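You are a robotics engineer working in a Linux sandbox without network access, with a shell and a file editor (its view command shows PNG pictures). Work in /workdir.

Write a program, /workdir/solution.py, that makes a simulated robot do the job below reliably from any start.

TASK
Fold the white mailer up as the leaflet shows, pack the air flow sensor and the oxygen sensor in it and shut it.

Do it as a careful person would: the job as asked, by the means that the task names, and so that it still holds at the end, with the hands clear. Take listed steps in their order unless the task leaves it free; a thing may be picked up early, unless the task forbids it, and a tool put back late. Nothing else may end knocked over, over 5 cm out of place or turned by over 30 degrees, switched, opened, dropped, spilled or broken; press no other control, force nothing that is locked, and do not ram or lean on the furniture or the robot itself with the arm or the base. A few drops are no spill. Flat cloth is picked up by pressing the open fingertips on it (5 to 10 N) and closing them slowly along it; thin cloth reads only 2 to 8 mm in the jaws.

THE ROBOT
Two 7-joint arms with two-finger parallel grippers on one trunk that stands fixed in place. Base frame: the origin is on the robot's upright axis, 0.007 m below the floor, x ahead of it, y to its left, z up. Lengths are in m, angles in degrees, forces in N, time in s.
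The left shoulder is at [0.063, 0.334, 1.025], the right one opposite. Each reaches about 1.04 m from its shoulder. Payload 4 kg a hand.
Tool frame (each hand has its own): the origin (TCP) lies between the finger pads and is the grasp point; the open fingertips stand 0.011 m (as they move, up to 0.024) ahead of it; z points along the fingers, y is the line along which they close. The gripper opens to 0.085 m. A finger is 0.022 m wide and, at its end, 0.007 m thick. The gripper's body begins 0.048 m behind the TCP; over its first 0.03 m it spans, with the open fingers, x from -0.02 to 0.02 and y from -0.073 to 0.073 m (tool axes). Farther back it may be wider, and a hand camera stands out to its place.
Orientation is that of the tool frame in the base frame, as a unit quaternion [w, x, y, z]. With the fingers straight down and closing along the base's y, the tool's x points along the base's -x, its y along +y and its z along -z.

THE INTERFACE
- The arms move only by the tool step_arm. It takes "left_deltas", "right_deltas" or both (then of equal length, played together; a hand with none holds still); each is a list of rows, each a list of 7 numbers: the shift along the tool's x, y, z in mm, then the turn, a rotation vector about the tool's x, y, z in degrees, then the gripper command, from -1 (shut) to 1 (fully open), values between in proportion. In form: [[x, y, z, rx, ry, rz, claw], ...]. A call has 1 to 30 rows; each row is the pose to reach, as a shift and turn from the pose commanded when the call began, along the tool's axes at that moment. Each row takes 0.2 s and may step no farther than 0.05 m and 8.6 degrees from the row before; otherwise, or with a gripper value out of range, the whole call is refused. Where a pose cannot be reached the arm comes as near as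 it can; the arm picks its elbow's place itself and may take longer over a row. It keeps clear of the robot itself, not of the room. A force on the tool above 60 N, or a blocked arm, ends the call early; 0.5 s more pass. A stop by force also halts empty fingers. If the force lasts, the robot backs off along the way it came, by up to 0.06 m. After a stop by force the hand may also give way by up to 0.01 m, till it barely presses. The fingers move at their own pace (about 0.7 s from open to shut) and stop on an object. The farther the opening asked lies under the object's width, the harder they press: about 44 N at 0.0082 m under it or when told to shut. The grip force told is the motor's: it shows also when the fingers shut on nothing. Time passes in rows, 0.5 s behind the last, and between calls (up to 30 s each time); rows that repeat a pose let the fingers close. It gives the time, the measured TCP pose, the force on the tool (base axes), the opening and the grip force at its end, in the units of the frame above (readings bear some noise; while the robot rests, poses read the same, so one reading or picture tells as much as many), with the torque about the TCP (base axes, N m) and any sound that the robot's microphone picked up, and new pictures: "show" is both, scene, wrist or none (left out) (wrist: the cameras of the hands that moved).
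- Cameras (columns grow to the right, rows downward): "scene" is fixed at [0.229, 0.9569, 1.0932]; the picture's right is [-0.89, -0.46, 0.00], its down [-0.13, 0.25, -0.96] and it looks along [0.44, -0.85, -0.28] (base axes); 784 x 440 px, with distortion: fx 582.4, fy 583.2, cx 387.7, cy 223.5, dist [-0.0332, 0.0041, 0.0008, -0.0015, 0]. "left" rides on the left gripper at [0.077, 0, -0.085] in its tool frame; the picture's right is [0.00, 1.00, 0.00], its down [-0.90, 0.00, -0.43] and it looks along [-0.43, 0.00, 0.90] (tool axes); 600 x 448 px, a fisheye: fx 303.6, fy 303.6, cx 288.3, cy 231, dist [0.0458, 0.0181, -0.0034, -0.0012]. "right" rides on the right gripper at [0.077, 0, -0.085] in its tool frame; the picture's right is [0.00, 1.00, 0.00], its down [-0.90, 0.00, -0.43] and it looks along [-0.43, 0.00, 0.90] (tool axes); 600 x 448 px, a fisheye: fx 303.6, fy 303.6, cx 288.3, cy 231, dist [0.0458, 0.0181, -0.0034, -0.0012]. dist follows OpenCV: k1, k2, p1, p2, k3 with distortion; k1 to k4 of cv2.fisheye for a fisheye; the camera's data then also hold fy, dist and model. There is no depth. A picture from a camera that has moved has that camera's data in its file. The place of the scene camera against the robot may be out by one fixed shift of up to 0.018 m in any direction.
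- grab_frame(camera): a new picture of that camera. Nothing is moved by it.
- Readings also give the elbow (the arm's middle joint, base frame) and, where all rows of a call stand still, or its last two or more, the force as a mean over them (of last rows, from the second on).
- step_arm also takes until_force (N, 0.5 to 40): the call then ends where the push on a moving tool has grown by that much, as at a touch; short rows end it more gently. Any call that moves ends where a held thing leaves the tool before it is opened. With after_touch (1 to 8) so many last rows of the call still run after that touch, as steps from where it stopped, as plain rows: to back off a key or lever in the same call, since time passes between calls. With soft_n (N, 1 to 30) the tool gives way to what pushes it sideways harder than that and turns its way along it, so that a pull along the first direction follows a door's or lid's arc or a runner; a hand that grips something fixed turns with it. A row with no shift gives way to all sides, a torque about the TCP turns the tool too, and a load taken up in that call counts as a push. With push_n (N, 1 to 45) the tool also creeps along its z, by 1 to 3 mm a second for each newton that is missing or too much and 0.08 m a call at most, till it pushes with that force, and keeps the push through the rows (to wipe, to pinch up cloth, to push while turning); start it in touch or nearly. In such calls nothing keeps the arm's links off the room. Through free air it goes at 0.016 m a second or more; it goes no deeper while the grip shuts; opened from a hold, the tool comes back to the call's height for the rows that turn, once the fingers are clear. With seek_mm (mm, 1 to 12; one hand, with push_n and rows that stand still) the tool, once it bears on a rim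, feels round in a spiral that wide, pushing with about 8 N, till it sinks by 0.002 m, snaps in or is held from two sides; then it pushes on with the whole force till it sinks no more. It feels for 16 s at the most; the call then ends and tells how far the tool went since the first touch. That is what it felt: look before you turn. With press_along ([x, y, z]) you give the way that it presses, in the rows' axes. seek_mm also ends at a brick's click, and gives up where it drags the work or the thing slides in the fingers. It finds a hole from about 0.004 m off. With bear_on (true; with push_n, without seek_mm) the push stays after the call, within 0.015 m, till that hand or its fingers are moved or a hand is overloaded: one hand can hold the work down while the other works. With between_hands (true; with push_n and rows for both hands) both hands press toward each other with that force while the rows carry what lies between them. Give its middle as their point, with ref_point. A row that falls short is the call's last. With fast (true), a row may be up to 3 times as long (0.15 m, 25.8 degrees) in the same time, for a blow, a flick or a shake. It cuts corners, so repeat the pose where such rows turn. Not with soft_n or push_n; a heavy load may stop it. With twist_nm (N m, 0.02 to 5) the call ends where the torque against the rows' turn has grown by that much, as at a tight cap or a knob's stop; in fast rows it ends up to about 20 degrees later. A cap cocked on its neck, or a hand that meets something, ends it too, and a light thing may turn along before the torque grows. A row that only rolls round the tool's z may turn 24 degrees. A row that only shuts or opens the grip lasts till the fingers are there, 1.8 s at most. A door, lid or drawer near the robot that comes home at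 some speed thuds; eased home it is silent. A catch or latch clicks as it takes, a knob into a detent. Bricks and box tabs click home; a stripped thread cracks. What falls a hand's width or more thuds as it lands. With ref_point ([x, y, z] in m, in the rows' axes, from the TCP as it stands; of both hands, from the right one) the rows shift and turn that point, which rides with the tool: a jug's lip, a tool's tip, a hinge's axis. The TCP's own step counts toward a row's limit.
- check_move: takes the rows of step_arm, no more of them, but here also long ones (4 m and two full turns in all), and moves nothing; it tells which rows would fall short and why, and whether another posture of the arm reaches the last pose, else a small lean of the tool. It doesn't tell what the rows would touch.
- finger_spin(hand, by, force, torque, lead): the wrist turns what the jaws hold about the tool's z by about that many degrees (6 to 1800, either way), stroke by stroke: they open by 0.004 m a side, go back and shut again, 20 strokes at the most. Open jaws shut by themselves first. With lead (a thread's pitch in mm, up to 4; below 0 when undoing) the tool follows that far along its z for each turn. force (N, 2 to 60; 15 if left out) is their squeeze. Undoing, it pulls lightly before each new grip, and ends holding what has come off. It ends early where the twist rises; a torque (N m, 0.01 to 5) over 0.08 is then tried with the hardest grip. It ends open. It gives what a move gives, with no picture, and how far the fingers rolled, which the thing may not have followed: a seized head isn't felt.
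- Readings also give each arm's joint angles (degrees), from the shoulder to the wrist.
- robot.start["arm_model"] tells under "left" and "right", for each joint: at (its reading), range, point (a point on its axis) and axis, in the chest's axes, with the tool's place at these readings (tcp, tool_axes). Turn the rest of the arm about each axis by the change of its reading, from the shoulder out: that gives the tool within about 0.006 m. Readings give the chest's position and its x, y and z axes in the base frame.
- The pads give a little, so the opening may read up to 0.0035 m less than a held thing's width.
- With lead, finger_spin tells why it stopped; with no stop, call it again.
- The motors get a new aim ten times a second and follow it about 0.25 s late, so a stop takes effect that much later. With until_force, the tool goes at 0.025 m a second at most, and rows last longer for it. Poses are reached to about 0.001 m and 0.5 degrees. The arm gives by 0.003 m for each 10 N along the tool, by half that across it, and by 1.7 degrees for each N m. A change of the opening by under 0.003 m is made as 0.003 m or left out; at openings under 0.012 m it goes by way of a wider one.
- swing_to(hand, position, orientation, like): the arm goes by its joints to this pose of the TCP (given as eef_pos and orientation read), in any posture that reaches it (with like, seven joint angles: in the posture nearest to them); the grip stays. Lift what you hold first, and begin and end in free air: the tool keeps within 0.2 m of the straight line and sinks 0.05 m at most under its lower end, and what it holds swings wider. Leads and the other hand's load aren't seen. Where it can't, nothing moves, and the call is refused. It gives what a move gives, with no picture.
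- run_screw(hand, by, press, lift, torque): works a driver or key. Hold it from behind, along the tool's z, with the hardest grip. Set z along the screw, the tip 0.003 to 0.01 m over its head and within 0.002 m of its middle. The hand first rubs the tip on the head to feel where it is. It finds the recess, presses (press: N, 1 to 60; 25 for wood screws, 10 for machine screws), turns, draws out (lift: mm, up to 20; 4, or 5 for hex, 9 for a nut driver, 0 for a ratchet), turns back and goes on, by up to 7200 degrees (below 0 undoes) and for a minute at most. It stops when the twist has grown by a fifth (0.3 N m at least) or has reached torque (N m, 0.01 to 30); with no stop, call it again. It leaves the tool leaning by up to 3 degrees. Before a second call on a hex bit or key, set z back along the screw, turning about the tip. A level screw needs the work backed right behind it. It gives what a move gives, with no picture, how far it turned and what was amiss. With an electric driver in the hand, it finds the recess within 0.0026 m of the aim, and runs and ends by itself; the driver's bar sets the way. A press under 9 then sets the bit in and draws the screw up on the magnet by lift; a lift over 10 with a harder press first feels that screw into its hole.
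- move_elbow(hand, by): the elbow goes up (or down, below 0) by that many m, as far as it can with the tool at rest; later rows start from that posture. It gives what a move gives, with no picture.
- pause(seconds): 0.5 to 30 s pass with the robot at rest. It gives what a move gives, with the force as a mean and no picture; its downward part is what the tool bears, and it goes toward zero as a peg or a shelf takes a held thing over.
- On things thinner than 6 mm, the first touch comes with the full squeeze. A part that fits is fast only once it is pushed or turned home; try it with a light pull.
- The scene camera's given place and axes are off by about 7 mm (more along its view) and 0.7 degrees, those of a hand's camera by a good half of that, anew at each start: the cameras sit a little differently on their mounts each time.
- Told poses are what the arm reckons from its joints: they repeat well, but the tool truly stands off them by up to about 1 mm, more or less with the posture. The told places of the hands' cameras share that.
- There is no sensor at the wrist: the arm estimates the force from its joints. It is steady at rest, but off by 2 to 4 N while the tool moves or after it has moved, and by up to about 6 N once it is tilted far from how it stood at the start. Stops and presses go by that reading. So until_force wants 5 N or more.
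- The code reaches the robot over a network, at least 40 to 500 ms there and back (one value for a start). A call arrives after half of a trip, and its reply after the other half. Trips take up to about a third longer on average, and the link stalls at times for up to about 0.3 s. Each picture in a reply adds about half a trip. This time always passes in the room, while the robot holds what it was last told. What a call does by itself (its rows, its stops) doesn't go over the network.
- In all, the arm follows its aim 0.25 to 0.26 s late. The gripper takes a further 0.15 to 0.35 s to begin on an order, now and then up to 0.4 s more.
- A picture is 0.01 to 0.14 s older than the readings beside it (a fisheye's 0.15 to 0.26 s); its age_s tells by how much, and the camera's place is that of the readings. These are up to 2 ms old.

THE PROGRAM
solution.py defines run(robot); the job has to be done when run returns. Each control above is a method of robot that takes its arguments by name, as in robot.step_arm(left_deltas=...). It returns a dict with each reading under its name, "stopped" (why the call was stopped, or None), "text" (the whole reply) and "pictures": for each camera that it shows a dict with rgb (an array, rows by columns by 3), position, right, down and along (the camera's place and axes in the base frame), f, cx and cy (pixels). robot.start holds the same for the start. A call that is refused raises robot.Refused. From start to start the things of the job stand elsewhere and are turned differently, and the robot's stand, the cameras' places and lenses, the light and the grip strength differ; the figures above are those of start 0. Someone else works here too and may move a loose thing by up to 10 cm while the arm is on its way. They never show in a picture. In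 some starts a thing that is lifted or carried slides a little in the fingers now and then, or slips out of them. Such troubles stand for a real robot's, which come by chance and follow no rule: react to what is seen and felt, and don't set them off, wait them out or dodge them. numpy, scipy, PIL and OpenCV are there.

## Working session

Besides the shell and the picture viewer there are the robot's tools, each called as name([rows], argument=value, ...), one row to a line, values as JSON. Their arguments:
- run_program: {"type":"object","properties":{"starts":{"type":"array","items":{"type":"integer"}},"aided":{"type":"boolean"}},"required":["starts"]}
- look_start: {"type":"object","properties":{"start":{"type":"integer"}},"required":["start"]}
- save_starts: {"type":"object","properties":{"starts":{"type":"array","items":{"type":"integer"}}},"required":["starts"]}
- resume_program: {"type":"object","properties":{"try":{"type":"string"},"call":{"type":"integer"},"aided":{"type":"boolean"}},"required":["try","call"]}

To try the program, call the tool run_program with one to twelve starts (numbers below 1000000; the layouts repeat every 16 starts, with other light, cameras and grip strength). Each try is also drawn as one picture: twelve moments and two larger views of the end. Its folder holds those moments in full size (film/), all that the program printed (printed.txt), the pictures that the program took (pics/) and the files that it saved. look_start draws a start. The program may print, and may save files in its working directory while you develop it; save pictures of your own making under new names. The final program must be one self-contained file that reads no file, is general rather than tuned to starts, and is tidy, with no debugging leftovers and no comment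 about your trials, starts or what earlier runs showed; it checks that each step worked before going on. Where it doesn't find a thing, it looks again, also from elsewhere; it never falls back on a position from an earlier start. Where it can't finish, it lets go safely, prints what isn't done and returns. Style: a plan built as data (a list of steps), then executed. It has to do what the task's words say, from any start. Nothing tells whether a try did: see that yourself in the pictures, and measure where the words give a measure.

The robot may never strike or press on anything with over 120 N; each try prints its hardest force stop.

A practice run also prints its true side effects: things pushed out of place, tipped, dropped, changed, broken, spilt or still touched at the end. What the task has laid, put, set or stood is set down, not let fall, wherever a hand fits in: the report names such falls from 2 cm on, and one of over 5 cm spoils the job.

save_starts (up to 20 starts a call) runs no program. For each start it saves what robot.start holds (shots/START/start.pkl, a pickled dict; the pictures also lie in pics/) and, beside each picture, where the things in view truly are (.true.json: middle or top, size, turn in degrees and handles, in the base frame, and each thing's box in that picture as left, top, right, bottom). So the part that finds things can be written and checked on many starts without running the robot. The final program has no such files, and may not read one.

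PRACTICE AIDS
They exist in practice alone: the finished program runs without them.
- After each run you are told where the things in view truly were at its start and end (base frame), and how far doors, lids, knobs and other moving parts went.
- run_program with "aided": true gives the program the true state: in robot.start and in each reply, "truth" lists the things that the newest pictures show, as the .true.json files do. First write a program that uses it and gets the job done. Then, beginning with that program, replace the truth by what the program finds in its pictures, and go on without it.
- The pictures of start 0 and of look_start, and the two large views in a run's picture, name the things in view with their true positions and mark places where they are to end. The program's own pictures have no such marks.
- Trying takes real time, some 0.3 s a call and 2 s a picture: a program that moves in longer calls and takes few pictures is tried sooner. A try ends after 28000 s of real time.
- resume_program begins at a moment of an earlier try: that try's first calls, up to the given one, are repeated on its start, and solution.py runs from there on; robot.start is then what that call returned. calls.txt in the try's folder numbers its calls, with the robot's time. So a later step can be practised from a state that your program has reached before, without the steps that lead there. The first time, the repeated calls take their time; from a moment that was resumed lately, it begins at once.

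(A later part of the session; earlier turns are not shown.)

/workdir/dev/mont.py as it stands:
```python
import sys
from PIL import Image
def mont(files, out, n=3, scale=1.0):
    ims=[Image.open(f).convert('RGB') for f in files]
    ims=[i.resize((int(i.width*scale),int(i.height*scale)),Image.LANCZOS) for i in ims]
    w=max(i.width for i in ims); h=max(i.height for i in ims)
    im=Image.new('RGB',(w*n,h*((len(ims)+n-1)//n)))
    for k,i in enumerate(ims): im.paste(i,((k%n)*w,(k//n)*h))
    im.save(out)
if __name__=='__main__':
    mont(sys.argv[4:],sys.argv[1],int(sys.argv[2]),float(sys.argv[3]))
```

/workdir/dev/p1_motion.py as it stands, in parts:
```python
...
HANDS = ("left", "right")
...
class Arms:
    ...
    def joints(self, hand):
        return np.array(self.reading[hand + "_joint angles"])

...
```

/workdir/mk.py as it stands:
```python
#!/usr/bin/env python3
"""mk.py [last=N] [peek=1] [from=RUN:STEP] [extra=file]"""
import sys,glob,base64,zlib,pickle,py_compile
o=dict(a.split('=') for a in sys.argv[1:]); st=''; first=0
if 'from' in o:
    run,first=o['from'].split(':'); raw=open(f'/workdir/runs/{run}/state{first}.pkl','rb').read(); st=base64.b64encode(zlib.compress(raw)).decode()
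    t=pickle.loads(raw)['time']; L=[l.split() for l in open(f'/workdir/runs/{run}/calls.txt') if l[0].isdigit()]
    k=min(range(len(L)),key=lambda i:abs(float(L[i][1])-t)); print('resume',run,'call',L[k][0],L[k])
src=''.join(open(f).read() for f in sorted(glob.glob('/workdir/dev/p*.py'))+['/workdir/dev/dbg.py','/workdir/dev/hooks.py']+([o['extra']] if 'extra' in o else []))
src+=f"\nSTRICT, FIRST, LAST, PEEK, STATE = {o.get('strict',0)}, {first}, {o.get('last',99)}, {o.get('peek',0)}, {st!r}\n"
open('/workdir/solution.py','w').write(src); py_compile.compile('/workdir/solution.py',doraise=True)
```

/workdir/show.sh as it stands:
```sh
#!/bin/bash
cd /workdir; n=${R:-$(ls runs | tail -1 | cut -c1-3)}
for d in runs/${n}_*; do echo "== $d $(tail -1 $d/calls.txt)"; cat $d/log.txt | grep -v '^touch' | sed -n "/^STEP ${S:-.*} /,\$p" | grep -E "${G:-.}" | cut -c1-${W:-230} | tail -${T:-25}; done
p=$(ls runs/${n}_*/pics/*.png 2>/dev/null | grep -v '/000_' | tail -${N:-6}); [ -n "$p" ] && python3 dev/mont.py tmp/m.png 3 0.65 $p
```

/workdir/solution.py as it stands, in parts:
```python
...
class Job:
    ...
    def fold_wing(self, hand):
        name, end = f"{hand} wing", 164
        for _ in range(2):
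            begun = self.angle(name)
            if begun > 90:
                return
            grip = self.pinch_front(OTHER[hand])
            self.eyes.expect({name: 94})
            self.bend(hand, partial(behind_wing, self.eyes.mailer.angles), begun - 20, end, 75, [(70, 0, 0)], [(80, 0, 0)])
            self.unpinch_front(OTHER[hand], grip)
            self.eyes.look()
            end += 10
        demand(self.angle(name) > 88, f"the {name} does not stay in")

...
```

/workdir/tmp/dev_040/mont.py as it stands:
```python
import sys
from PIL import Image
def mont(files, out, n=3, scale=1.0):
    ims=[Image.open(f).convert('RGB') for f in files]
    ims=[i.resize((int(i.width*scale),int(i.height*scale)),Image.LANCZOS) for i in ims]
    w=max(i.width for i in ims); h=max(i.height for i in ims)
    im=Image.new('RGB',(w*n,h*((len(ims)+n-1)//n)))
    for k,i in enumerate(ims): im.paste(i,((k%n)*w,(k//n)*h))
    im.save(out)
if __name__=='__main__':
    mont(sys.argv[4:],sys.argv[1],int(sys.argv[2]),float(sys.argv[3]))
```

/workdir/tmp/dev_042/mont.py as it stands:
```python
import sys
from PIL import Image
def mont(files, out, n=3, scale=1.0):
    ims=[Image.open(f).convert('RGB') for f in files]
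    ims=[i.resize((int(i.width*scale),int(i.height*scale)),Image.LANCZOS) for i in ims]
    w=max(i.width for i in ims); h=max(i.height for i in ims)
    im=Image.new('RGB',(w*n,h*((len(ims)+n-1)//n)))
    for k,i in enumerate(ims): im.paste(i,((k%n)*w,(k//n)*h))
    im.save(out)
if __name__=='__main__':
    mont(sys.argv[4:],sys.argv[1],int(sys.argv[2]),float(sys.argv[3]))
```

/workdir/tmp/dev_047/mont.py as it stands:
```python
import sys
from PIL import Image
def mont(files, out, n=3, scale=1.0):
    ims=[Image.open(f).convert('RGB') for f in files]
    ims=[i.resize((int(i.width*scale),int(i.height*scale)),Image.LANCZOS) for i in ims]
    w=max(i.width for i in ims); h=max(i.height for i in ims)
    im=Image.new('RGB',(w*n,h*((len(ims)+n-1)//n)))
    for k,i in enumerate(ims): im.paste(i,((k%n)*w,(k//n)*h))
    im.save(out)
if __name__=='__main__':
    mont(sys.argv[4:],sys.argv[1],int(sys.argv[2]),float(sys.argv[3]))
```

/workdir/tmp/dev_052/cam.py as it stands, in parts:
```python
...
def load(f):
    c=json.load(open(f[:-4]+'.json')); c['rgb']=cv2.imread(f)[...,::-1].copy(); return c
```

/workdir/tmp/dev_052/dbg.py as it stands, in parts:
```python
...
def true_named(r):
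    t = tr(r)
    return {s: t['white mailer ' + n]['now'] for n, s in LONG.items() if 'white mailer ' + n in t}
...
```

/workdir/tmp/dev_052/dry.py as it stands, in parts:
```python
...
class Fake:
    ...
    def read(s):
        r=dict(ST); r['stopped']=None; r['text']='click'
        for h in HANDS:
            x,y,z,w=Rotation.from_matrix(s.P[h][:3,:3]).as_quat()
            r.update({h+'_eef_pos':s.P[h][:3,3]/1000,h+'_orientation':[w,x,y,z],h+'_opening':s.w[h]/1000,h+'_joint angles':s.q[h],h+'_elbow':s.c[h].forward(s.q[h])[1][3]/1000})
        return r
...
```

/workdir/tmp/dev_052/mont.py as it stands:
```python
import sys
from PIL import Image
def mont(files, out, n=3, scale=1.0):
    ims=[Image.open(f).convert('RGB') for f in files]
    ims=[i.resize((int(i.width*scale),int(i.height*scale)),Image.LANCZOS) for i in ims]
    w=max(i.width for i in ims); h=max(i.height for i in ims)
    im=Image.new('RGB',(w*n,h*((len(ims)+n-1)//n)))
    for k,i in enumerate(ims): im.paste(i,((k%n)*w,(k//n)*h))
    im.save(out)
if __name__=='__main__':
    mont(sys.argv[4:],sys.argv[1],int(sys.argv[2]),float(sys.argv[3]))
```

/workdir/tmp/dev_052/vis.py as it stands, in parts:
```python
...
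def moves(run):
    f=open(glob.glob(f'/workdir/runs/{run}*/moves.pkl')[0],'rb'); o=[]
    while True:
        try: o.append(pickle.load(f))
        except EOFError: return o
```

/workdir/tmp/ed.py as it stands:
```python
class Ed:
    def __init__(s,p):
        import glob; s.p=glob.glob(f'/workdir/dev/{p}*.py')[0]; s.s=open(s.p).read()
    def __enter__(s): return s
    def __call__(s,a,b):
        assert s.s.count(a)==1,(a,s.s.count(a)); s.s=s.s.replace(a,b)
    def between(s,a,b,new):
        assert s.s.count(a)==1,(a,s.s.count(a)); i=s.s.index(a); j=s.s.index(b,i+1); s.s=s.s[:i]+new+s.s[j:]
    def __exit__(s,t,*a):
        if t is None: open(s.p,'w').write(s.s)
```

```bash
cd /workdir; cat > tmp/t22.py <<'E'
import sys
exec(open('/workdir/dev/vis.py').read()); exec(open('/workdir/dev/dbg.py').read())
for d in sorted(glob.glob(sys.argv[1])):
    M=moves(d[5:]); J=open(d+'/joints.txt').read().split('\n')
    T=[true_named(pickle.load(open(f,'rb'))['truth']) for f in sorted(glob.glob(d+'/v*.pkl'))[-6:]]
    last={k:v for t in T for k,v in t.items()}
    for h in HANDS:
        o=[]
        idx=[i for i,l in enumerate(J) if 'seat_tab' in l and h+'_deltas' in M[i][1]]
        for i in idx:
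            x=M[i][2]; o.append(('*' if 'click' in x['text'] else '')+f"{x[h+'_contact_force'][2]:.0f}")
        print(d[5:],h[0],f"rim {last.get(h+' rim',0):.0f}",' '.join(o))
E
python3 tmp/t22.py 'runs/052*' | sort -k4 -n
```

```text
052_start43 r rim 82 0 -3 -2 *4 0 0 2 7 -0
052_start45 l rim 83 -0 -1 -2 *13 1 -0 1 9 -2
052_start41 l rim 85 0 0 -0 1 -0 1 *1 8 -0
052_start50 r rim 85 -0 -0 -0 1 0 0 3 12 -2
052_start28 l rim 86 -0 -1 -1 *-2 3 -1 0 1 10 0
052_start49 l rim 86 -0 *-2 -2 -0 -2 -1 2 11 -1
052_start28 r rim 88 -1 -1 -2 *1 0 -0 2 10 -2
052_start41 r rim 89 2 2 1 2 1 1 *3 12 -1
052_start42 l rim 89 0 1 0 *6 1 1 2 13 -1
052_start44 r rim 89 -1 -1 -1 *4 -0 -2 4 11 0
052_start46 l rim 89 -1 -2 -1 *7 1 -2 2 11 -1
052_start48 r rim 89 -1 -2 -2 13 -2 -1 *2 12 -2
052_start40 r rim 90 1 0 *1 2 1 1 6 14 5
052_start43 l rim 90 0 1 0 *3 -1 -2 1 10 -3
052_start44 l rim 90 -1 -1 -1 *3 -1 -1 4 13 -1
052_start50 l rim 90 -0 -1 -1 *0 -1 0 5 15 2
052_start46 r rim 91 0 -1 *-1 6 -0 1 3 12 -1
052_start47 l rim 91 0 -1 *-1 3 -2 1 8 14 3
052_start48 l rim 91 -0 -3 0 8 -1 1 *3 11 0
052_start49 r rim 91 1 0 *0 3 1 2 5 11 2
052_start47 r rim 92 -0 -1 -2 *3 -1 0 6 13 3
052_start40 l rim 93 -1 -2 *-1 2 -1 -2 4 11 -0
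052_start42 r rim 93 1 -2 *-1 9 0 -0 2 11 0
052_start45 r rim 95 0 1 *0 6 1 1 3 12 2
```

```bash
cd /workdir; cat > tmp/e9.py <<'E'
exec(open('/workdir/tmp/ed.py').read())
with Ed('p8') as r:
    r('for height in (52, 46, 40):','for height in (47, 40):')
E
python3 tmp/e9.py; ./mk.py from=052_start43:14 strict=1; sed -i 's/name, end = f"{hand} wing", 164/name, end = f"{hand} wing", 146/; s/if begun > 90:/if begun > 70:/; s/demand(self.angle(name) > 88/demand(self.angle(name) > 70/' solution.py
```

```text
resume 052_start43 call 257 ['257', '469.7', 's', 'pause']
```

resume_program(try="052_start43", call=257, aided=true)

```text
start 43: the program ran to its end; ended at 781 s after 156 calls; force stops 0; side effects: none; picture: runs/054_start43/film.png
truly, at the start (base frame, m): white mailer middle [0.566, 0.042, 0.743], turned 68.0 degrees; air flow sensor middle [0.637, -0.221, 0.75], turned 104.0 degrees; white mailer inside top [0.562, 0.044, 0.744], turned 68.0 degrees; oxygen sensor middle [0.591, 0.412, 0.752], turned -102.0 degrees; white mailer left inner wall middle [0.498, -0.121, 0.743], turned to 0.0 degrees (shut 90.0, open 0.0); white mailer left wall top middle [0.51, -0.092, 0.743], turned to -0.0 degrees (shut 90.0, open 0.0); white mailer left outer wall middle [0.523, -0.062, 0.743], turned to -0.0 degrees (shut 90.0, open 0.0); white mailer left front ear middle [0.6, -0.083, 0.743], turned to -0.0 degrees (shut 90.0, open 0.0); white mailer left back ear middle [0.454, -0.022, 0.743], turned to 0.0 degrees (shut 90.0, open 0.0); white mailer front wall middle [0.64, 0.012, 0.743], turned to 0.0 degrees (shut 90.0, open 0.0); white mailer right lid wing middle [0.454, 0.189, 0.743], turned to 0.0 degrees (shut 90.0, open 0.0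); white mailer right back ear middle [0.532, 0.167, 0.743], turned to 0.0 degrees (shut 90.0, open 0.0); white mailer left lid wing middle [0.383, 0.017, 0.743], turned to 0.0 degrees (shut 90.0, open 0.0); white mailer back wall middle [0.491, 0.073, 0.743], turned to -0.0 degrees (shut 90.0, open 0.0); white mailer right inner wall middle [0.633, 0.205, 0.743], turned to -0.0 degrees (shut 90.0, open 0.0); white mailer right wall top middle [0.621, 0.176, 0.743], turned to -0.0 degrees (shut 90.0, open 0.0)
truly, at the end (base frame, m): white mailer left wall top middle [0.552, 0.081, 0.8], turned to 95.0 degrees (shut 90.0, open 0.0); white mailer right wall top middle [0.552, -0.079, 0.8], turned to 94.3 degrees (shut 90.0, open 0.0); white mailer left outer wall middle [0.552, 0.085, 0.772], turned to 89.6 degrees (shut 90.0, open 0.0); white mailer right outer wall middle [0.552, -0.082, 0.772], turned to 89.5 degrees (shut 90.0, open 0.0); white mailer left lid wing middle [0.553, 0.074, 0.777], turned to 87.7 degrees (shut 90.0, open 0.0); white mailer left inner wall middle [0.552, 0.078, 0.772], turned to 85.4 degrees (shut 90.0, open 0.0); white mailer right lid wing middle [0.553, -0.071, 0.777], turned to 88.9 degrees (shut 90.0, open 0.0); white mailer right inner wall middle [0.552, -0.075, 0.772], turned to 85.0 degrees (shut 90.0, open 0.0); white mailer lid middle [0.552, 0.001, 0.798], turned to 91.5 degrees (shut 90.0, open 0.0); white mailer back wall middle [0.603, 0.001, 0.772], turned to 91.1 degrees (shut 90.0, open 0.0); white mailer front wall middle [0.5, 0.001, 0.771], turned to 89.3 degrees (shut 90.0, open 0.0)
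truly, parts that move: white mailer left inner wall turns from 90 (shut) to 0 (open) degrees: 0 at the start, 0 to 105.6 on the way, 85.4 at the end; white mailer left wall top turns from 90 (shut) to 0 (open) degrees: -0 at the start, -0.2 to 99.6 on the way, 95 at the end; white mailer left outer wall turns from 90 (shut) to 0 (open) degrees: -0 at the start, -0 to 90.4 on the way, 89.6 at the end; white mailer left front ear turns from 90 (shut) to 0 (open) degrees: -0 at the start, -1.1 to 153.6 on the way, 89.4 at the end; white mailer left back ear turns from 90 (shut) to 0 (open) degrees: 0 at the start, -1.6 to 153.1 on the way, 89.5 at the end; white mailer front wall turns from 90 (shut) to 0 (open) degrees: 0 at the start, 0 to 134.8 on the way, 89.3 at the end; white mailer right lid wing turns from 90 (shut) to 0 (open) degrees: 0 at the start, -1.1 to 150 on the way, 88.9 at the end; white mailer right back ear turns from 90 (shut) to 0 (open) degrees: 0 at the start, -1.4 to 148.2 on the way, 89.5 at the end
```

```bash
cd /workdir; T=40 ./show.sh | sed -E 's/ (e[LR][FB]|[LR]o|L[ti])=[^ ]*//g'; python3 tmp/t22.py 'runs/054*'; grep lower_lid runs/054*/joints.txt
```

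```text
== runs/054_start43 413 780.9 s step_arm
STEP 14 roll the right side over its ears t=469.7
  glance 0.52 #1 box [551.5   1.6 742.1] -89.3 err [-0.1 -0.  -3.6] 0.4 F=90(+2) B=90(+2) tuck=6? Rt=-3(-11) Ri=4(-3)
    step_arm 547.2 heard: click
  look 0.82 #2 box [551.2   1.9 742.1] -89.3 err [-0.4  0.2 -0.7] 0.3 F=90? B=90? Rt=90(-4) Ri=90(+5)
STEP 15 pack the oxygen sensor t=558.5
  sensors #3 oxy [591.5 410. ] -107 err [ 1.8  1.  -0.4] -4
grip 17.9
  peek over #3 t=579.4 L[ 1.   0.9 -0.3] R[-2.  -1.2 -0.9] box [551.5   1.6 742.7] -89.6 t0 F=89 B=89 Rt=94 Ri=85
  peek laid #3 t=586.1 L[ 0.3 -1.9 -0.8] R[-3.2 -0.9 -0.8] box [551.5   1.6 742.7] -89.6 t0 F=89 B=89 Rt=94 wR=-1
  look 0.82 #4 box [551.3   2.  742.1] -89.4 err [-0.3  0.3 -0.7] 0.3 F=90? B=90? Rt=90(-4) Ri=90(+5)
  packed 1744
STEP 16 pack the air flow sensor t=595.6
  sensors #5 air [ 690.  -346.5] 105 err [-0.7 -0.8  1.6] 1
grip 23.900000000000002
  peek over #5 t=613.0 L[ 4.  -1.9 -2.8] R[-1.3 -0.2 -1. ] box [551.4   1.7 742.6] -89.6 t0 F=89 B=89 Rt=94 Ri=85 wR=-1
  peek laid #5 t=619.9 L[ 3.9 -2.2 -2.4] R[-1.4 -0.5  0.5] box [551.5   1.7 742.6] -89.6 t0 F=89 B=89 Rt=94 Ri=85 wR=-1
  look 0.81 #6 box [551.5   1.9 742.1] -89.5 err [-0.1  0.2 -0.7] 0.1 F=90? B=90? Rt=90(-4) Ri=90(+5)
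  packed 4120
STEP 17 bend the tuck flap t=625.0
  look 0.86 #7 box [551.    2.1 742.1] -89.7 err [ 0.4  0.3 -0.7] -0.1 F=90? B=90? tuck=61? Rt=90(-4) Ri=90(+5)
STEP 18 fold the right wing in t=666.0
  peek bent #7 t=686.5 L[1.9 0.8 0. ] R[-4.3 -1.5  0.1] box [550.1   2.3 742.8] -89.4 t0 F=90 Rt=94 Ri=85 lid=-1 wR=150 tuck=60
  look 0.85 #8 box [550.1   2.1 742.1] -89.7 err [ 0.5  0.2 -0.7] -0.1 F=90? B=90? tuck=61? Rt=90(-4) Ri=90(+5) wR=91(+3)
STEP 19 fold the left wing in t=696.5
  peek bent #8 t=716.8 L[ 1.3  0.9 -2. ] R[-1.4 -2.4  0.7] box [552.    0.7 742.8] -90.6 t0 F=90 Rt=94 Ri=85 wL=143 tuck=60
  look 0.85 #9 box [551.9   1.9 742.1] -89.9 err [-0.1  0.8 -0.7] 0.1 F=90? B=90? tuck=60? wL=86(+2) Rt=90(-4) Ri=90(+5) wR=91(+3)
STEP 20 shut the lid t=726.7
    step_arm 746.1 stopped in row 24 (right hand): the held thing left the tool; the commanded pose is now the measured one
  peek 54 #9 t=746.9 L[ 0.5 -0.2 24. ] R[-6.8  2.3  6.1] box [551.8   0.9 742.6] -90.1 t0 F=90 Rt=94 lid=51 wL=88 wR=88 tuck=112
  look 0.71/0.69/0.63/0.63/0.61 #10 box [551.7   1.8 742.1] -90.1 err [-0.3  0.8 -0.7] -0.1 F=90? B=90? lid=91? tuck=88? wL=86(-1) Rt=90(-4) Ri=90(+5) wR=91(+2)
ALL DONE 780.9
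054_start43 l rim 95 
054_start43 r rim 94 -1 -1 0 8 1 1 1 *11 -1
734.6 step lower_lid/hold/call L2 [9,43,-6,92,-23,41,-86] w38 f[2,0,0]
740.4 step lower_lid/enter/call R13 [-27,91,-73,53,-6,77,32] w50 f[-3,0,-1]
746.1 step lower_lid/work/call R24 [-35,75,-67,114,34,1,79] w30 f[-4,-1,1]
746.9 step lower_lid/work/call R1 [-36,76,-67,114,34,2,79] w30 f[-7,2,6]
750.1 step lower_lid/work/call R13 [-34,83,-69,105,26,19,71] w63 f[-3,-1,7]
753.7 paus lower_lid/rest/call
756.4 step lower_lid/leave/call R7 [-51,74,-80,88,19,57,77] w85 f[-5,0,-1]
760.0 step lower_lid/let_up/call L4 [-3,35,-4,92,-22,54,-76] w40 f[1,2,-1]
```

```bash
cd /workdir; ls; ls dev; wc -l dev/p*.py; cat mk.py
```

```text
__pycache__
dev
mk.py
mk.sh
pics
runs
shots
show.sh
solution.py
start0
tmp
cam.py
dbg.py
dry.py
geo.py
hooks.py
kin.py
mont.py
old
p1_motion.py
p2_mailer.py
p3_sight.py
p4_bench.py
p5_paths.py
p6_push.py
p7_eyes.py
p8_job.py
vis.py
  321 dev/p1_motion.py
  126 dev/p2_mailer.py
  172 dev/p3_sight.py
  157 dev/p4_bench.py
  193 dev/p5_paths.py
   92 dev/p6_push.py
   90 dev/p7_eyes.py
  616 dev/p8_job.py
 1767 total
#!/usr/bin/env python3
"""mk.py [last=N] [peek=1] [from=RUN:STEP] [extra=file]"""
import sys,glob,base64,zlib,pickle,py_compile
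o=dict(a.split('=') for a in sys.argv[1:]); st=''; first=0
if 'from' in o:
    run,first=o['from'].split(':'); raw=open(f'/workdir/runs/{run}/state{first}.pkl','rb').read(); st=base64.b64encode(zlib.compress(raw)).decode()
    t=pickle.loads(raw)['time']; L=[l.split() for l in open(f'/workdir/runs/{run}/calls.txt') if l[0].isdigit()]
    k=min(range(len(L)),key=lambda i:abs(float(L[i][1])-t)); print('resume',run,'call',L[k][0],L[k])
src=''.join(open(f).read() for f in sorted(glob.glob('/workdir/dev/p*.py'))+['/workdir/dev/dbg.py','/workdir/dev/hooks.py']+([o['extra']] if 'extra' in o else []))
src+=f"\nSTRICT, FIRST, LAST, PEEK, STATE = {o.get('strict',0)}, {first}, {o.get('last',99)}, {o.get('peek',0)}, {st!r}\n"
open('/workdir/solution.py','w').write(src); py_compile.compile('/workdir/solution.py',doraise=True)
```

```bash
cd /workdir; cat dev/p8*.py
```

```text
# ---------------------------------------------------------------- the job

EASY_POSTURE = (0, 20, 0, 80, 0, 70, 40)
VIEWPOINTS = [(580, 450, 1090, 0), (640, 330, 1100, 5), (580, 270, 1040, 35), (480, 360, 1080, 25), (680, 200, 1060, 15)]
ELBOW = 130    # its height over the shoulder between the folds
ARM = 722      # from the shoulder to the wrist, at the most
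WRIST = 310    # from the wrist to the TCP
OTHER = {"left": "right", "right": "left"}


def demand(holds, complaint):
    if not holds:
        raise Trouble(complaint)


class Job:
    def __init__(self, robot):
        self.arms = Arms(robot)
        self.eyes = Eyes(self.arms)
        self.trail = {}    # for each hand at work, the way it came
        self.site = None   # where the folding is done
        self.press = 1.0   # the share of the usual force with which a hand holds the card down
        self.packed = 0    # the clutter in the box from the sensors packed so far

    # ---- moving round the mailer

    def angle(self, name):
        return self.eyes.mailer.angles[name]

    def place(self, hand, station, origin=None):
        """A station as (pose in the room, opening), aimed beyond by as much as the arm will give."""
        origin = self.eyes.mailer.pose if origin is None else origin
        pose = origin @ (station.pose if hand == "right" else mirrored(station.pose))
        load = origin[:3, :3] @ (station.load * (SIDE[hand], 1, 1))
        return shift(*-self.arms.give(hand, load)) @ pose, station.opening

    def aloft(self, hand, ahead, aside, height, lean):
        """High over the hand's own half of the bench, with its camera toward the middle."""
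        return self.place(hand, finger((aside, ahead, height), turn(Y, lean), (0, 0, 0), 180), turn(Z, -90))

    def standby(self, hand):
        return self.aloft(hand, *VIEWPOINTS[2]) if self.site is None else self.place(hand, LOOKOUT, self.site)

    def reach(self, hand, path, then=()):
        """Goes through free air along poses in the room."""
        self.trail[hand] = self.trail.pop(hand, []) + path
        self.arms.travel({hand: path}, then)

    def stroke(self, hand, path, speed=80, spin=30, **options):
        """Goes slowly along poses in the room. Returns why it was stopped, or None."""
        self.trail[hand] = self.trail.pop(hand, []) + path
        return self.arms.move(hand, *path, speed=speed, spin=spin, **options)

    def enter(self, hand, stations, then=()):
        self.reach(hand, [self.place(hand, s) for s in stations], [self.place(hand, s) for s in then])

    def work(self, hand, stations):
        """Runs a hand along stations in touch with the card."""
        if any(self.arms.force(holder)[2] < 13 for holder in self.arms.bearing):
            self.press = 0.8
            raise Trouble("the fingers of the holding hand gave way")
        stopped = self.stroke(hand, [self.place(hand, s) for s in stations])
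        demand(not stopped, stopped)

    def leave(self, hand, stations=()):
        self.reach(hand, [self.place(hand, s) for s in stations] + [self.standby(hand)])
        del self.trail[hand]
        if self.site is not None:
            self.arms.set_elbow(hand, ELBOW)

    def rise(self, hand, height):
        """Lifts a hand straight up; from there it need not go back the way it came."""
        self.trail[hand] = []
        self.reach(hand, [(shift(z=height) @ self.arms.aim[hand], self.arms.jaws[hand])])

    def back_out(self):
        """Takes the hands back the way they came, which also sets down and lets go of what they hold."""
        for hand in reversed(list(self.trail)):
            self.arms.ease(hand)
            trail = self.trail.pop(hand)
            nearest = np.argmin([np.dot(apart(self.arms.aim[hand], pose), (1, 2)) for pose, _ in trail])
            self.arms.move(hand, *trail[nearest::-1], speed=100, spin=35)
            self.leave(hand)

    def recover(self):
        """After trouble: draws the hands back, looks afresh, and puts the mailer back if it has been shifted."""
        self.back_out()
        if self.eyes.sensors or self.site is not None:
            self.eyes.look()
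        if self.site is not None and self.angle("front") > 65 and self.angle("lid") < 25:
            distance, angle = apart(self.site, self.eyes.mailer.pose)
            if distance > 25 or angle > 7:
                self.unpinch_front("left", self.drag_to_site())
                self.eyes.look()

    def hold(self, hand, station, way_in, force):
        """Sets the fingers down on the card and keeps pressing."""
        self.enter(hand, [station.moved(*by) for by in way_in] + [station.moved(z=7)])
        self.stroke(hand, [self.place(hand, station.moved(z=-12))], until_force=6)
        error = self.arms.pose(hand)[2, 3] - self.place(hand, station)[0][2, 3]
        demand(abs(error) < 9, "the holding hand did not land on the card")
        self.arms.bear(hand, force * self.press)

    def let_up(self, hand):
        self.arms.ease(hand)
        self.reach(hand, self.trail.pop(hand)[-3::-1])
        self.leave(hand)

    def pinch(self, hand, station, thickness):
        self.work(hand, [station.opened(self.arms.jaws[hand]), station.opened(0)])
        demand(thickness - 2 < self.arms.opening(hand) < thickness + 2.5, "the fingers did not get hold of the card")

    def pinch_front(self, hand):
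        grip = front_pinch(self.angle("front"))
        way_in = [grip.opened(26).moved(*by) for by in ((60, -50, 100), (0, -14, 45))]
        self.enter(hand, way_in, [grip])
        self.pinch(hand, grip, 2 * CARD)
        return grip

    def unpinch_front(self, hand, grip):
        self.work(hand, [grip, grip.opened(26)])
        self.leave(hand, [grip.opened(26).moved(*by) for by in ((0, -10, 45), (60, -50, 100))])

    def drag_to_site(self):
        """Draws the mailer by its front wall with the left hand, which keeps hold of it."""
        grip = self.pinch_front("left")
        stopped = self.stroke("left", [self.place("left", grip, self.site)], speed=50, spin=15)
        self.eyes.mailer = Mailer(self.site, self.eyes.mailer.angles)
        demand(not stopped, stopped)
        self.trail["left"] = [self.place("left", grip.opened(26).moved(*by)) for by in ((60, -50, 100), (0, -10, 45), (0, 0, 0))]
        return grip

    def bend(self, hand, behind, start, end, clear, way_in, way_out, via=()):
        """Carries a panel from start to end, waits there while the crease sets, and eases it back."""
        path = [behind(angle) for angle in spaced(start, end, 9)]
        if way_in:
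            self.enter(hand, [*via, *(path[0].moved(*by) for by in way_in)], path)
        self.work(hand, path)
        self.arms.rest(7)
        peek('bent')
        self.work(hand, [behind(angle).moved() for angle in spaced(end, clear, 14)])
        self.leave(hand, [*(behind(clear).moved(*by) for by in way_out), *via])

    # ---- getting ready

    def unwind(self):
        """Brings both arms into a posture that leaves their joints room for the work."""
        for hand in sorted(HANDS, key=lambda hand: SIDE[hand] * self.arms.pose(hand)[1, 3]):
            self.arms.swing(hand, self.aloft(hand, *VIEWPOINTS[0])[0], EASY_POSTURE)

    def look_round(self, viewpoint):
        self.arms.travel({hand: [self.aloft(hand, *viewpoint)] * 2 for hand in HANDS})
        self.eyes.overview += self.eyes.snap()

    def find_mailer(self):
        self.eyes.overview = []
        for count, viewpoint in enumerate(VIEWPOINTS, 1):
            self.look_round(viewpoint)
            if count >= 3 and self.eyes.discover(self.eyes.overview):
                return
        raise Trouble("the flat mailer is not seen")

    def feel_height(self):
        """Touches the blank's middle, since the cameras tell its height only roughly."""
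        eyes = self.eyes
        point = apply(eyes.mailer.pose, (0, 30, CARD))
        hand = "left" if point[1] > 0 else "right"
        touch = self.poke(hand, point)
        self.reach(hand, [(shift(z=up) @ touch, 0) for up in (70, 22)])
        demand(self.stroke(hand, [(shift(z=-25) @ touch, 0)], until_force=5), "the blank is not felt")
        eyes.mailer = Mailer(shift(z=self.arms.pose(hand)[2, 3] - touch[2, 3] + 0.5) @ eyes.mailer.pose)
        self.let_up(hand)
        demand(eyes.calibrate(eyes.overview, 10) and eyes.bench.find_edge(eyes.overview, eyes.mailer),
               "the blank is not felt where it is seen")

    def find_contents(self):
        eyes = self.eyes
        for viewpoint in VIEWPOINTS[::-1]:
            eyes.sensors = find_sensors(GRIPS, eyes.overview, eyes.mailer, eyes.bench)
            if len(eyes.sensors) == len(GRIPS):
                eyes.bench.chart(eyes.overview, eyes.mailer, eyes.sensors.values())
                eyes.look()
                return
            self.look_round(viewpoint)
        raise Trouble("the two sensors are not both seen")

    def at_edge(self):
        """The pose in which the blank's front wall overhangs the bench."""
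        return self.eyes.bench.edge @ shift(75, 0, CARD) @ turn(Z, -90)

    def stretch(self, hand, point):
        """Toward which heading, and how far, the hand has to lean to reach a point."""
        home = (self.arms.shoulder(hand) - point)[:2]
        return heading(home), np.degrees(np.arcsin(np.clip((np.linalg.norm(home) - 700) / 334, 0, 0.7)))

    def poke(self, hand, point):
        """The pose that sets the shut fingertips on a point."""
        toward, lean = self.stretch(hand, point)
        return tips_at(point, leaning(toward - SIDE[hand] * 90, (toward, lean + 2)))

    def hand_for(self, name):
        return "left" if self.eyes.sensors[name][1, 3] > 0 else "right"

    def spot_sensor(self, name, hand):
        """Looks for a sensor from where the hand is, and from above if it is not seen from there."""
        for viewpoint in (None, *VIEWPOINTS):
            if viewpoint:
                self.trail.pop(hand, None)
                self.arms.travel({hand: [self.aloft(hand, *viewpoint)]})
            found = find_sensors(self.eyes.sensors, self.eyes.snap([hand]), self.eyes.mailer, self.eyes.bench)
            if name in found:
                self.eyes.sensors[name] = found[name]
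                return found[name]
        raise Trouble(f"the {name} is not seen")

    def is_handy(self, hand, pose, spare=0):
        """Whether the arm reaches a grip and the view over it, short of the wrist's end stop."""
        homes = [self.arms.shoulder(hand) - apply(p, (0, 0, -WRIST)) for p in (pose, view_over(pose))]
        return all(np.linalg.norm(home) < ARM - spare and cos(heading(pose[:, 0]) - heading(home)) < cos(28 + spare / 4)
                   for home in homes)

    def leaning_grips(self, name, hand, sensor):
        """Grips that lean more and more toward the shoulder, with the camera outward where that will do."""
        toward = heading(self.arms.shoulder(hand) - sensor[:3, 3]) - heading(sensor[:, 0])
        sides = sorted((0, 180), key=lambda side: -cos(SIDE[hand] * 100 - heading(sensor[:, 0]) - side))
        return [GRIPS[name]._replace(camera_side=side, pitch=max(lean, 12) * cos(toward), roll=lean * sin(toward))
                for lean in range(0, 50, 3) for side in sides]

    def pick(self, name, hand, grips_for):
        """Takes hold of a sensor once a look from just above bears out its place. Returns the grip."""
        for _ in range(5):
            sensor = self.eyes.sensors[name]
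            grip = next((grip for grip in grips_for(sensor) if self.is_handy(hand, grip.around(sensor))), None)
            demand(grip, f"the {name} lies out of reach")
            self.trail.pop(hand, None)
            self.reach(hand, [(view_over(grip.around(sensor)), 85)], [grip.around(sensor)])
            distance, angle = apart(sensor, self.spot_sensor(name, hand))
            if distance < 15 and angle < 15 and hand in self.trail:
                break
        else:
            raise Trouble(f"the {name} is not seen twice in one place")
        pose = grip.around(self.eyes.sensors[name])
        wide = shift(z=17 * abs(sin(grip.roll))) @ pose
        self.reach(hand, [(wide @ shift(z=-32), grip.width + 32)] * 2)
        stopped = self.stroke(hand, [(wide, grip.width + 32)], until_force=8)
        demand(not stopped or apart(wide, self.arms.pose(hand))[0] < 5, f"the fingers landed on the {name}")
        self.stroke(hand, [(wide, grip.width + 32), (wide, grip.width + 8), (pose, grip.width + 8), (pose, 0)])
        log('grip', self.arms.opening(hand))
        demand(abs(self.arms.opening(hand) - grip.width) < 6, f"the fingers missed the {name}")
        return grip

    def carry(self, name, hand, grip, goal):
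        """Carries a sensor just above the bench to stand over the goal, turning it the way that suits the wrist."""
        start = self.eyes.sensors[name]
        ways = []
        for extra in (0, 360, -360):
            swing = wrap(heading(goal[:, 0]) - heading(start[:, 0])) + extra
            ways.append([grip._replace(roll=grip.roll * (1 - s)).around(
                shift(*(goal - start)[:3, 3] * s + 14 * Z) @ start @ turn(Z, swing * s))
                for s in np.linspace(0, 1, int(abs(swing) / 15) + 3)])
        way = max(ways, key=lambda w: min(self.arms.chain[hand].margin(w, self.arms.joints(hand)), 8) - len(w) / 20)
        self.convey(name, hand, way, speed=130, spin=42)

    def convey(self, name, hand, poses, **options):
        """Moves a held sensor along poses. If it slips out, the hand rises clear of it."""
        stopped = self.stroke(hand, [(pose, 0) for pose in poses], escapes=0, **options)
        if self.arms.opening(hand) < 8 or "left the" in str(stopped):
            self.eyes.sensors[name][:2, 3] = self.arms.pose(hand)[:2, 3]
            self.rise(hand, 80)
            raise Trouble(f"the {name} slipped out of the fingers")
        demand(not stopped or "until_force" in options, stopped)

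    def park(self, name):
        """Moves a sensor that lies in the way of the folding, or badly for packing."""
        hand, sensors = self.hand_for(name), self.eyes.sensors
        others = [pose[:3, 3] for other, pose in sensors.items() if other != name]
        spot = parking_place(sensors[name][:3, 3], self.eyes.mailer.pose, self.at_edge(), self.eyes.bench, others,
                             flat(self.arms.shoulder(hand)))
        if np.linalg.norm(spot - sensors[name][:3, 3]) < 20 and self.is_handy(hand, GRIPS[name].around(sensors[name]), 20):
            return
        grip = self.pick(name, hand, partial(self.leaning_grips, name, hand))
        level = grip._replace(roll=0)
        goals = [shift(*spot) @ turn(Z, heading(sensors[name][:, 0]) + by) for by in sorted(range(-180, 180, 10), key=abs)]
        goal = max(goals, key=lambda pose: all(self.is_handy(hand, g.around(pose), 40) for g in (level, GRIPS[name])))
        self.carry(name, hand, grip, goal)
        self.set_down(hand, level.around(goal), grip.width + 25)
        sensors[name] = goal
< truncated lines 290-311 >
... for up in (70, 12)], path)
            self.stroke(hand, [(shift(z=-10) @ path[0], 0)], until_force=5)
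            sunk = self.arms.pose(hand)[2, 3] - path[0][2, 3]
            if sunk < 6:
                self.stroke(hand, [(shift(z=sunk - 4) @ pose, 0) for pose in path[:1] + path + path[-1:]])
                log(f'  push {hand} {self.arms.force(hand)} to {outcome[:2, 3]} {heading(outcome[:, 0]):.0f}')
                self.eyes.mailer = Mailer(outcome)
            self.rise(hand, 70)
            self.leave(hand)
        raise Trouble("the blank does not come to lie at the bench's edge")

    def sight_in(self):
        """Views the blank from several sides, so that the cameras measure well during the folding."""
        views = self.eyes.snap()
        self.site = self.eyes.mailer.pose
        for station in (finger((150, 60, 150), turn(Y, 12), (0, 0, 0), -110, 85),
                        finger((150, -10, 190), turn(Y, 12), (0, 0, 0), 100, 85), LOOKOUT):
            self.arms.travel({hand: [self.place(hand, station)] for hand in HANDS})
            views += self.eyes.snap()
        for hand in HANDS:
            self.arms.set_elbow(hand, ELBOW)
        demand(self.eyes.calibrate(views, 5), "the views of the blank do not agree")

    # ---- folding

    def fold_front(self):
        begun = self.angle("front")
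        if begun < 72:
            self.hold("left", on_floor(28, 15, 8), [(0, 0, 110)], 38)
            self.eyes.expect({"front": 79})
            self.arms.set_elbow("right", -60)
            self.bend("right", behind_front, max(begun - 12, 0), 136, 55, [(0, -21, 50), (0, -21, 0)], [(0, -15, 40)],
                      [finger((90, -100, 100), np.eye(4), (0, 0, 0), 90)])
            self.let_up("left")
            self.eyes.look()
        demand(self.angle("front") > 65, "the front wall does not stay up")

    def raise_back(self):
        """Tilts the blank by its front wall to get a finger under the lid, and lifts that."""
        if self.angle("back") > 30:
            return
        edge = self.eyes.bench.edge
        self.site = shift(np.clip(555, edge[0, 3] + 62, edge[0, 3] + 140), 0, edge[2, 3] + CARD) @ turn(Z, -90)
        self.drag_to_site()
        self.eyes.look(["right"])
        grip = Station(mirrored(inv(self.eyes.mailer.pose) @ self.arms.aim["left"]), 0)
        self.work("left", [grip.carried(shift(z=8) @ turn(Y, 15, (121, 0, 0)))])
        self.enter("right", [behind_lid(10).moved(*by) for by in ((50, 0, 60), (50, 0, 0))], map(behind_lid, (10, 85)))
        self.work("right", [behind_lid(10)])
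        self.unpinch_front("left", grip)
        self.hold("left", on_floor(0, -12), [(0, 0, 110)], 38)
        self.eyes.expect({"back": 48})
        self.bend("right", behind_lid, 10, 85, 32, [], [(110, 0, 0)])
        self.let_up("left")
        self.eyes.look()
        demand(self.angle("back") > 30, "the lid does not stay up")

    def fold_back(self):
        begun = self.angle("back")
        if begun < 72:
            self.hold("left", on_side(), [(30, 0, 70)], 33)
            self.eyes.expect({"back": 78})
            self.bend("right", behind_lid, begun - 10, 141, 60, [(110, 0, 0)], [(110, 0, 0)])
            self.let_up("left")
            self.eyes.look()
        demand(self.angle("back") > 65, "the back wall does not stay up")

    def fold_ears(self, hand):
        self.hold(OTHER[hand], on_side(), [(30, 0, 70)], 33)
        self.square_ears(hand)
        self.let_up(OTHER[hand])
        self.eyes.look()

    def square_ears(self, hand):
        """Bends a side's two ears in till they rest about square; one that stands out would jam the side wall."""
        for wall in ("back", "front"):
            name = f"{hand} {wall} ear"
            for end in (154, 162):
                begun = self.angle(name)
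                if begun > 83:
                    break
                self.eyes.expect({wall: self.angle(wall) - 3, name: 87})
                self.bend(hand, partial(behind_ear, wall, self.angle(wall)), begun - 20, end, 50,
                          [(60, 0, 50), (30, 0, 0)], [(50, 0, 30)])
                self.eyes.look([hand])
            demand(self.angle(name) > 79, f"the {name} does not stay in")

    def square_walls(self):
        """Draws the front and back wall upright by the left ears and pinches the right ears to keep them so."""
        grip = side_pinch()
        aim, height = np.array([88.0, 88.0]), 53.0
        for _ in range(5):
            front, back = aim - (self.angle("front"), self.angle("back"))
            path = [on_ears(78 - (front + back) * s, height - (front + back) / 7 * s, (front - back) / 2 * s)
                    for s in np.linspace(0, 1, 6)]
            self.enter("right", [grip.opened(40).moved(*by) for by in ((90, -20, 110), (0, 0, 70))], [grip])
            self.enter("left", [on_ears(78, 100).moved(60), on_ears(78, 85)])
            unloaded = self.arms.force("left")[2]
            self.work("left", path + path[-1:])
            if front + back < 30:
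                height -= np.clip((12 + unloaded - self.arms.force("left")[2]) / 2.5, 0, 3)
            peek('drawn')
            self.pinch("right", grip, 2 * CARD)
            self.leave("left", [path[-1].moved(z=35), path[-1].moved(60, 0, 50)])
            self.eyes.mailer = self.eyes.mailer.bent({"right front ear": 90, "right back ear": 90})
            self.eyes.expect({"front": 88, "back": 88})
            self.eyes.look()
            error = np.array([self.angle("front"), self.angle("back")]) - 88
            if np.abs(error).max() < 3:
                return Station(inv(self.eyes.mailer.pose) @ self.arms.aim["right"], 0)
            aim -= np.clip(error, -2, 2)
            self.eyes.expect({"front": 78, "back": 78})
            self.back_out()
            self.eyes.look()
        raise Trouble("the front and back wall do not come upright")

    def roll_side(self, hand):
        """Lifts the box to get under a side, rolls that over the ears and locks it."""
        holder, clicks = OTHER[hand], self.arms.clicks
        if "front" in self.eyes.locked:
            grip = side_pinch()
            self.enter(holder, [grip.opened(34).moved(*by) for by in ((90, -20, 110), (0, 0, 70))], [grip])
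            self.pinch(holder, grip, 6 * CARD)
        else:
            grip = self.square_walls()
        self.square_ears(hand)
        self.work(holder, [grip.carried(shift(z=14) @ turn(Y, 10, (100, 0, 0)))])
        path = [behind_side(total) for total in (*range(20, 251, 10), 255, 260, 265)] + [behind_side(270).opened(0)]
        self.enter(hand, [path[0].moved(*by) for by in ((50, 0, 70), (45, 0, 0))], path)
        self.work(hand, path[:1])
        self.work(holder, [grip])
        self.eyes.expect({f"{hand} outer": 35, f"{hand} rim": 8, f"{hand} inner": 7})
        self.work(hand, path[1:4])
        seen = self.eyes.glance()
        demand(seen[f"{hand} outer"] > 22, f"the {hand} side does not come up")
        demand(min(seen["front"], seen["back"]) > 82, "the ears slipped in the fingers")
        self.eyes.expect({"front": 80, "back": 80, f"{hand} outer": 50, f"{hand} rim": 58, f"{hand} inner": 50})
        for stations in (path[4:], path[-5:], path[-5:]):
            for station in stations:    # one by one, since the fingers lag behind the arm
                self.work(hand, [station])
            self.arms.rest(1)
            if self.arms.opening(hand) < 8 * CARD:
                break
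        demand(4 * CARD < self.arms.opening(hand) < 10 * CARD, f"the {hand} side does not close over its ears")
        self.seat_tab(hand, clicks)
        self.work(holder, [grip.opened(34)])
        self.leave(holder, [grip.opened(34).moved(*by) for by in ((0, 0, 70), (90, -20, 110))])
        self.eyes.lock(["front", "back"] + [f"{hand} {part}" for part in ("front ear", "back ear", "outer", "rim", "inner")])
        self.eyes.look()

    def seat_tab(self, hand, clicks):
        """Strokes the inner wall down so that its tab finds the slot, and presses on the rim till it clicks."""
        way_up = [beside_tab(8, 26), beside_tab(73, 26), on_rim(72).opened(26), on_rim(72)]
        for _ in range(3):
            for height, opening in ((8, 13), (14, 13), (14, 9.3), (4, 9.3), (8, 26)):
                self.work(hand, [beside_tab(height, opening)])
            self.work(hand, way_up)
            self.work(hand, [on_rim(height) for height in (72, 62, 58)])
            for height in (47, 40):
                self.work(hand, [on_rim(height + 3), on_rim(height), on_rim(height)])
                if self.arms.clicks > clicks:
                    self.leave(hand, [on_rim(100), on_rim(130).moved(90, -20)])
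                    return
            self.work(hand, way_up[::-1])
        raise Trouble(f"the {hand} tab does not click into its slot")

    def fold_flap(self):
        begun = self.angle("flap")
        if begun < 45:
            grip = self.pinch_front("left")
            path = [flap_pinch(self.eyes.mailer.angles | {"flap": angle}) for angle in spaced(begun, 105, 7)]
            eased = [flap_pinch(self.eyes.mailer.angles | {"flap": angle}) for angle in spaced(105, 58, 7)]
            self.enter("right", [path[0].opened(30).moved(110), path[0].opened(30).moved(50)], path)
            self.eyes.expect({"flap": 58})
            self.pinch("right", path[0], 2 * CARD)
            self.work("right", path)
            self.arms.rest(4)
            self.work("right", eased + [eased[-1].opened(30)])
            self.leave("right", [eased[-1].opened(30).moved(120)])
            self.unpinch_front("left", grip)
            self.eyes.look()
        demand(self.angle("flap") > 35, "the tuck flap does not stay bent")

    def fold_wing(self, hand):
        name, end = f"{hand} wing", 164
        for _ in range(2):
            begun = self.angle(name)
            if begun > 90:
                return
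            grip = self.pinch_front(OTHER[hand])
            self.eyes.expect({name: 94})
            self.bend(hand, partial(behind_wing, self.eyes.mailer.angles), begun - 20, end, 75, [(70, 0, 0)], [(80, 0, 0)])
            self.unpinch_front(OTHER[hand], grip)
            self.eyes.look()
            end += 10
        demand(self.angle(name) > 88, f"the {name} does not stay in")

    def shut_lid(self):
        if self.angle("lid") < 84:
            self.lower_lid()
        for hand in HANDS:
            self.enter(hand, [LOW_LOOKOUT])
        self.eyes.look()
        self.back_out()
        if self.angle("lid") < 84:
            self.eyes.expect({"flap": 70})
            raise Trouble("the lid is not shut")

    def lower_lid(self):
        """Brings the lid down with its flap held bent, so that this goes in behind the front wall."""
        lid, flap = self.angle("lid") - 6, self.angle("flap") - 12
        self.hold("left", on_corner(), [(130, 0, 60), (25, 0, 25)], 25)
        path = [over_lid(lid, flap)] + [over_lid(max(lid, a), max(flap, b)) for a, b in (
            (3, 70), (10, 90), (25, 108), (40, 118), (54, 120), (61, 120), (67, 113))]
        self.enter("right", [path[0].moved(*by) for by in ((170, 15, 15), (70, 15, 15))], path)
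        self.eyes.mailer = self.eyes.mailer.bent({"flap": 88})
        self.eyes.expect({"lid": 92})
        self.work("right", path[:-2])
        peek('54')
        self.work("right", path[-2:] + [on_lid(angle) for angle in (72, 78, 84, 88, 92, 96)])
        self.arms.rest(3)
        self.leave("right", [on_lid(90).moved(20, 0, 50)])
        self.let_up("left")

    # ---- packing

    def pack(self, name):
        def has_arrived():
            return clutter(self.eyes.views, self.eyes.mailer) > self.packed + 700

        if not has_arrived():
            if not self.is_handy(self.hand_for(name), GRIPS[name].around(self.eyes.sensors[name])):
                self.park(name)
            self.lay_in(name)
            self.eyes.look()
        demand(has_arrived(), f"the {name} is not seen in the box")
        self.packed = clutter(self.eyes.views, self.eyes.mailer)
        log('  packed', self.packed)
        del self.eyes.sensors[name]

    def lay_in(self, name):
        hand = self.hand_for(name)
        grip = self.pick(name, hand, lambda sensor: [GRIPS[name]])
        box = self.eyes.mailer.pose
        self.carry(name, hand, grip, box @ shift(SIDE[hand] * 240, 0, -2 * CARD) @ grip.berth)

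        def over_berth(x, y, z):
            return grip.around(box @ shift(x, y, z) @ grip.berth)

        self.convey(name, hand, [over_berth(SIDE[hand] * 240, -5, 72), over_berth(0, -5, 72), over_berth(0, 0, 66)])
        peek('over')
        self.convey(name, hand, [over_berth(0, 0, 4)], until_force=6)
        demand(apart(over_berth(0, 0, 4), self.arms.pose(hand))[0] < 12, f"the {name} does not go into the box")
        self.set_down(hand, over_berth(0, 0, 0), grip.width + 8)
        peek('laid')
        self.reach(hand, [(box @ shift(SIDE[hand] * 130, -20, 30) @ inv(box) @ self.arms.aim[hand], grip.width + 8)])
        self.leave(hand)


PLAN = [
    ("bring the arms into working posture", Job.unwind),
    ("find the mailer", Job.find_mailer),
    ("feel how high it lies", Job.feel_height),
    ("find the sensors", Job.find_contents),
    ("move the oxygen sensor out of the way", Job.park, "oxygen sensor"),
    ("move the air flow sensor out of the way", Job.park, "air flow sensor"),
    ("slide the blank to the bench's edge", Job.slide_to_edge),
    ("sight the cameras in", Job.sight_in),
    ("fold the front wall", Job.fold_front),
    ("raise the lid off the bench", Job.raise_back),
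    ("fold the back wall", Job.fold_back),
    ("fold the right ears in", Job.fold_ears, "right"),
    ("fold the left ears in", Job.fold_ears, "left"),
    ("roll the left side over its ears", Job.roll_side, "left"),
    ("roll the right side over its ears", Job.roll_side, "right"),
    ("pack the oxygen sensor", Job.pack, "oxygen sensor"),
    ("pack the air flow sensor", Job.pack, "air flow sensor"),
    ("bend the tuck flap", Job.fold_flap),
    ("fold the right wing in", Job.fold_wing, "right"),
    ("fold the left wing in", Job.fold_wing, "left"),
    ("shut the lid", Job.shut_lid),
]


def attempt(job, what, action, args=()):
    """Runs a step; after trouble, draws the hands back, looks afresh and tries again."""
    for count in range(4):
        try:
            if count:
                job.recover()
            action(job, *args)
            return True
        except (Trouble, job.arms.robot.Refused) as trouble:
            print(f"Trouble in the step '{what}': {trouble}")
            peek(f'TROUBLE {trouble}')
    return False


def run(robot):
    job = Job(robot)
    for number, (what, action, *args) in enumerate(PLAN):
        if not attempt(job, what, action, args):
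            attempt(job, "let go and draw the hands back", Job.back_out)
            print("Not done: " + "; ".join(step[0] for step in PLAN[number:]))
            return
    print("The mailer is folded, packed and shut.")
```

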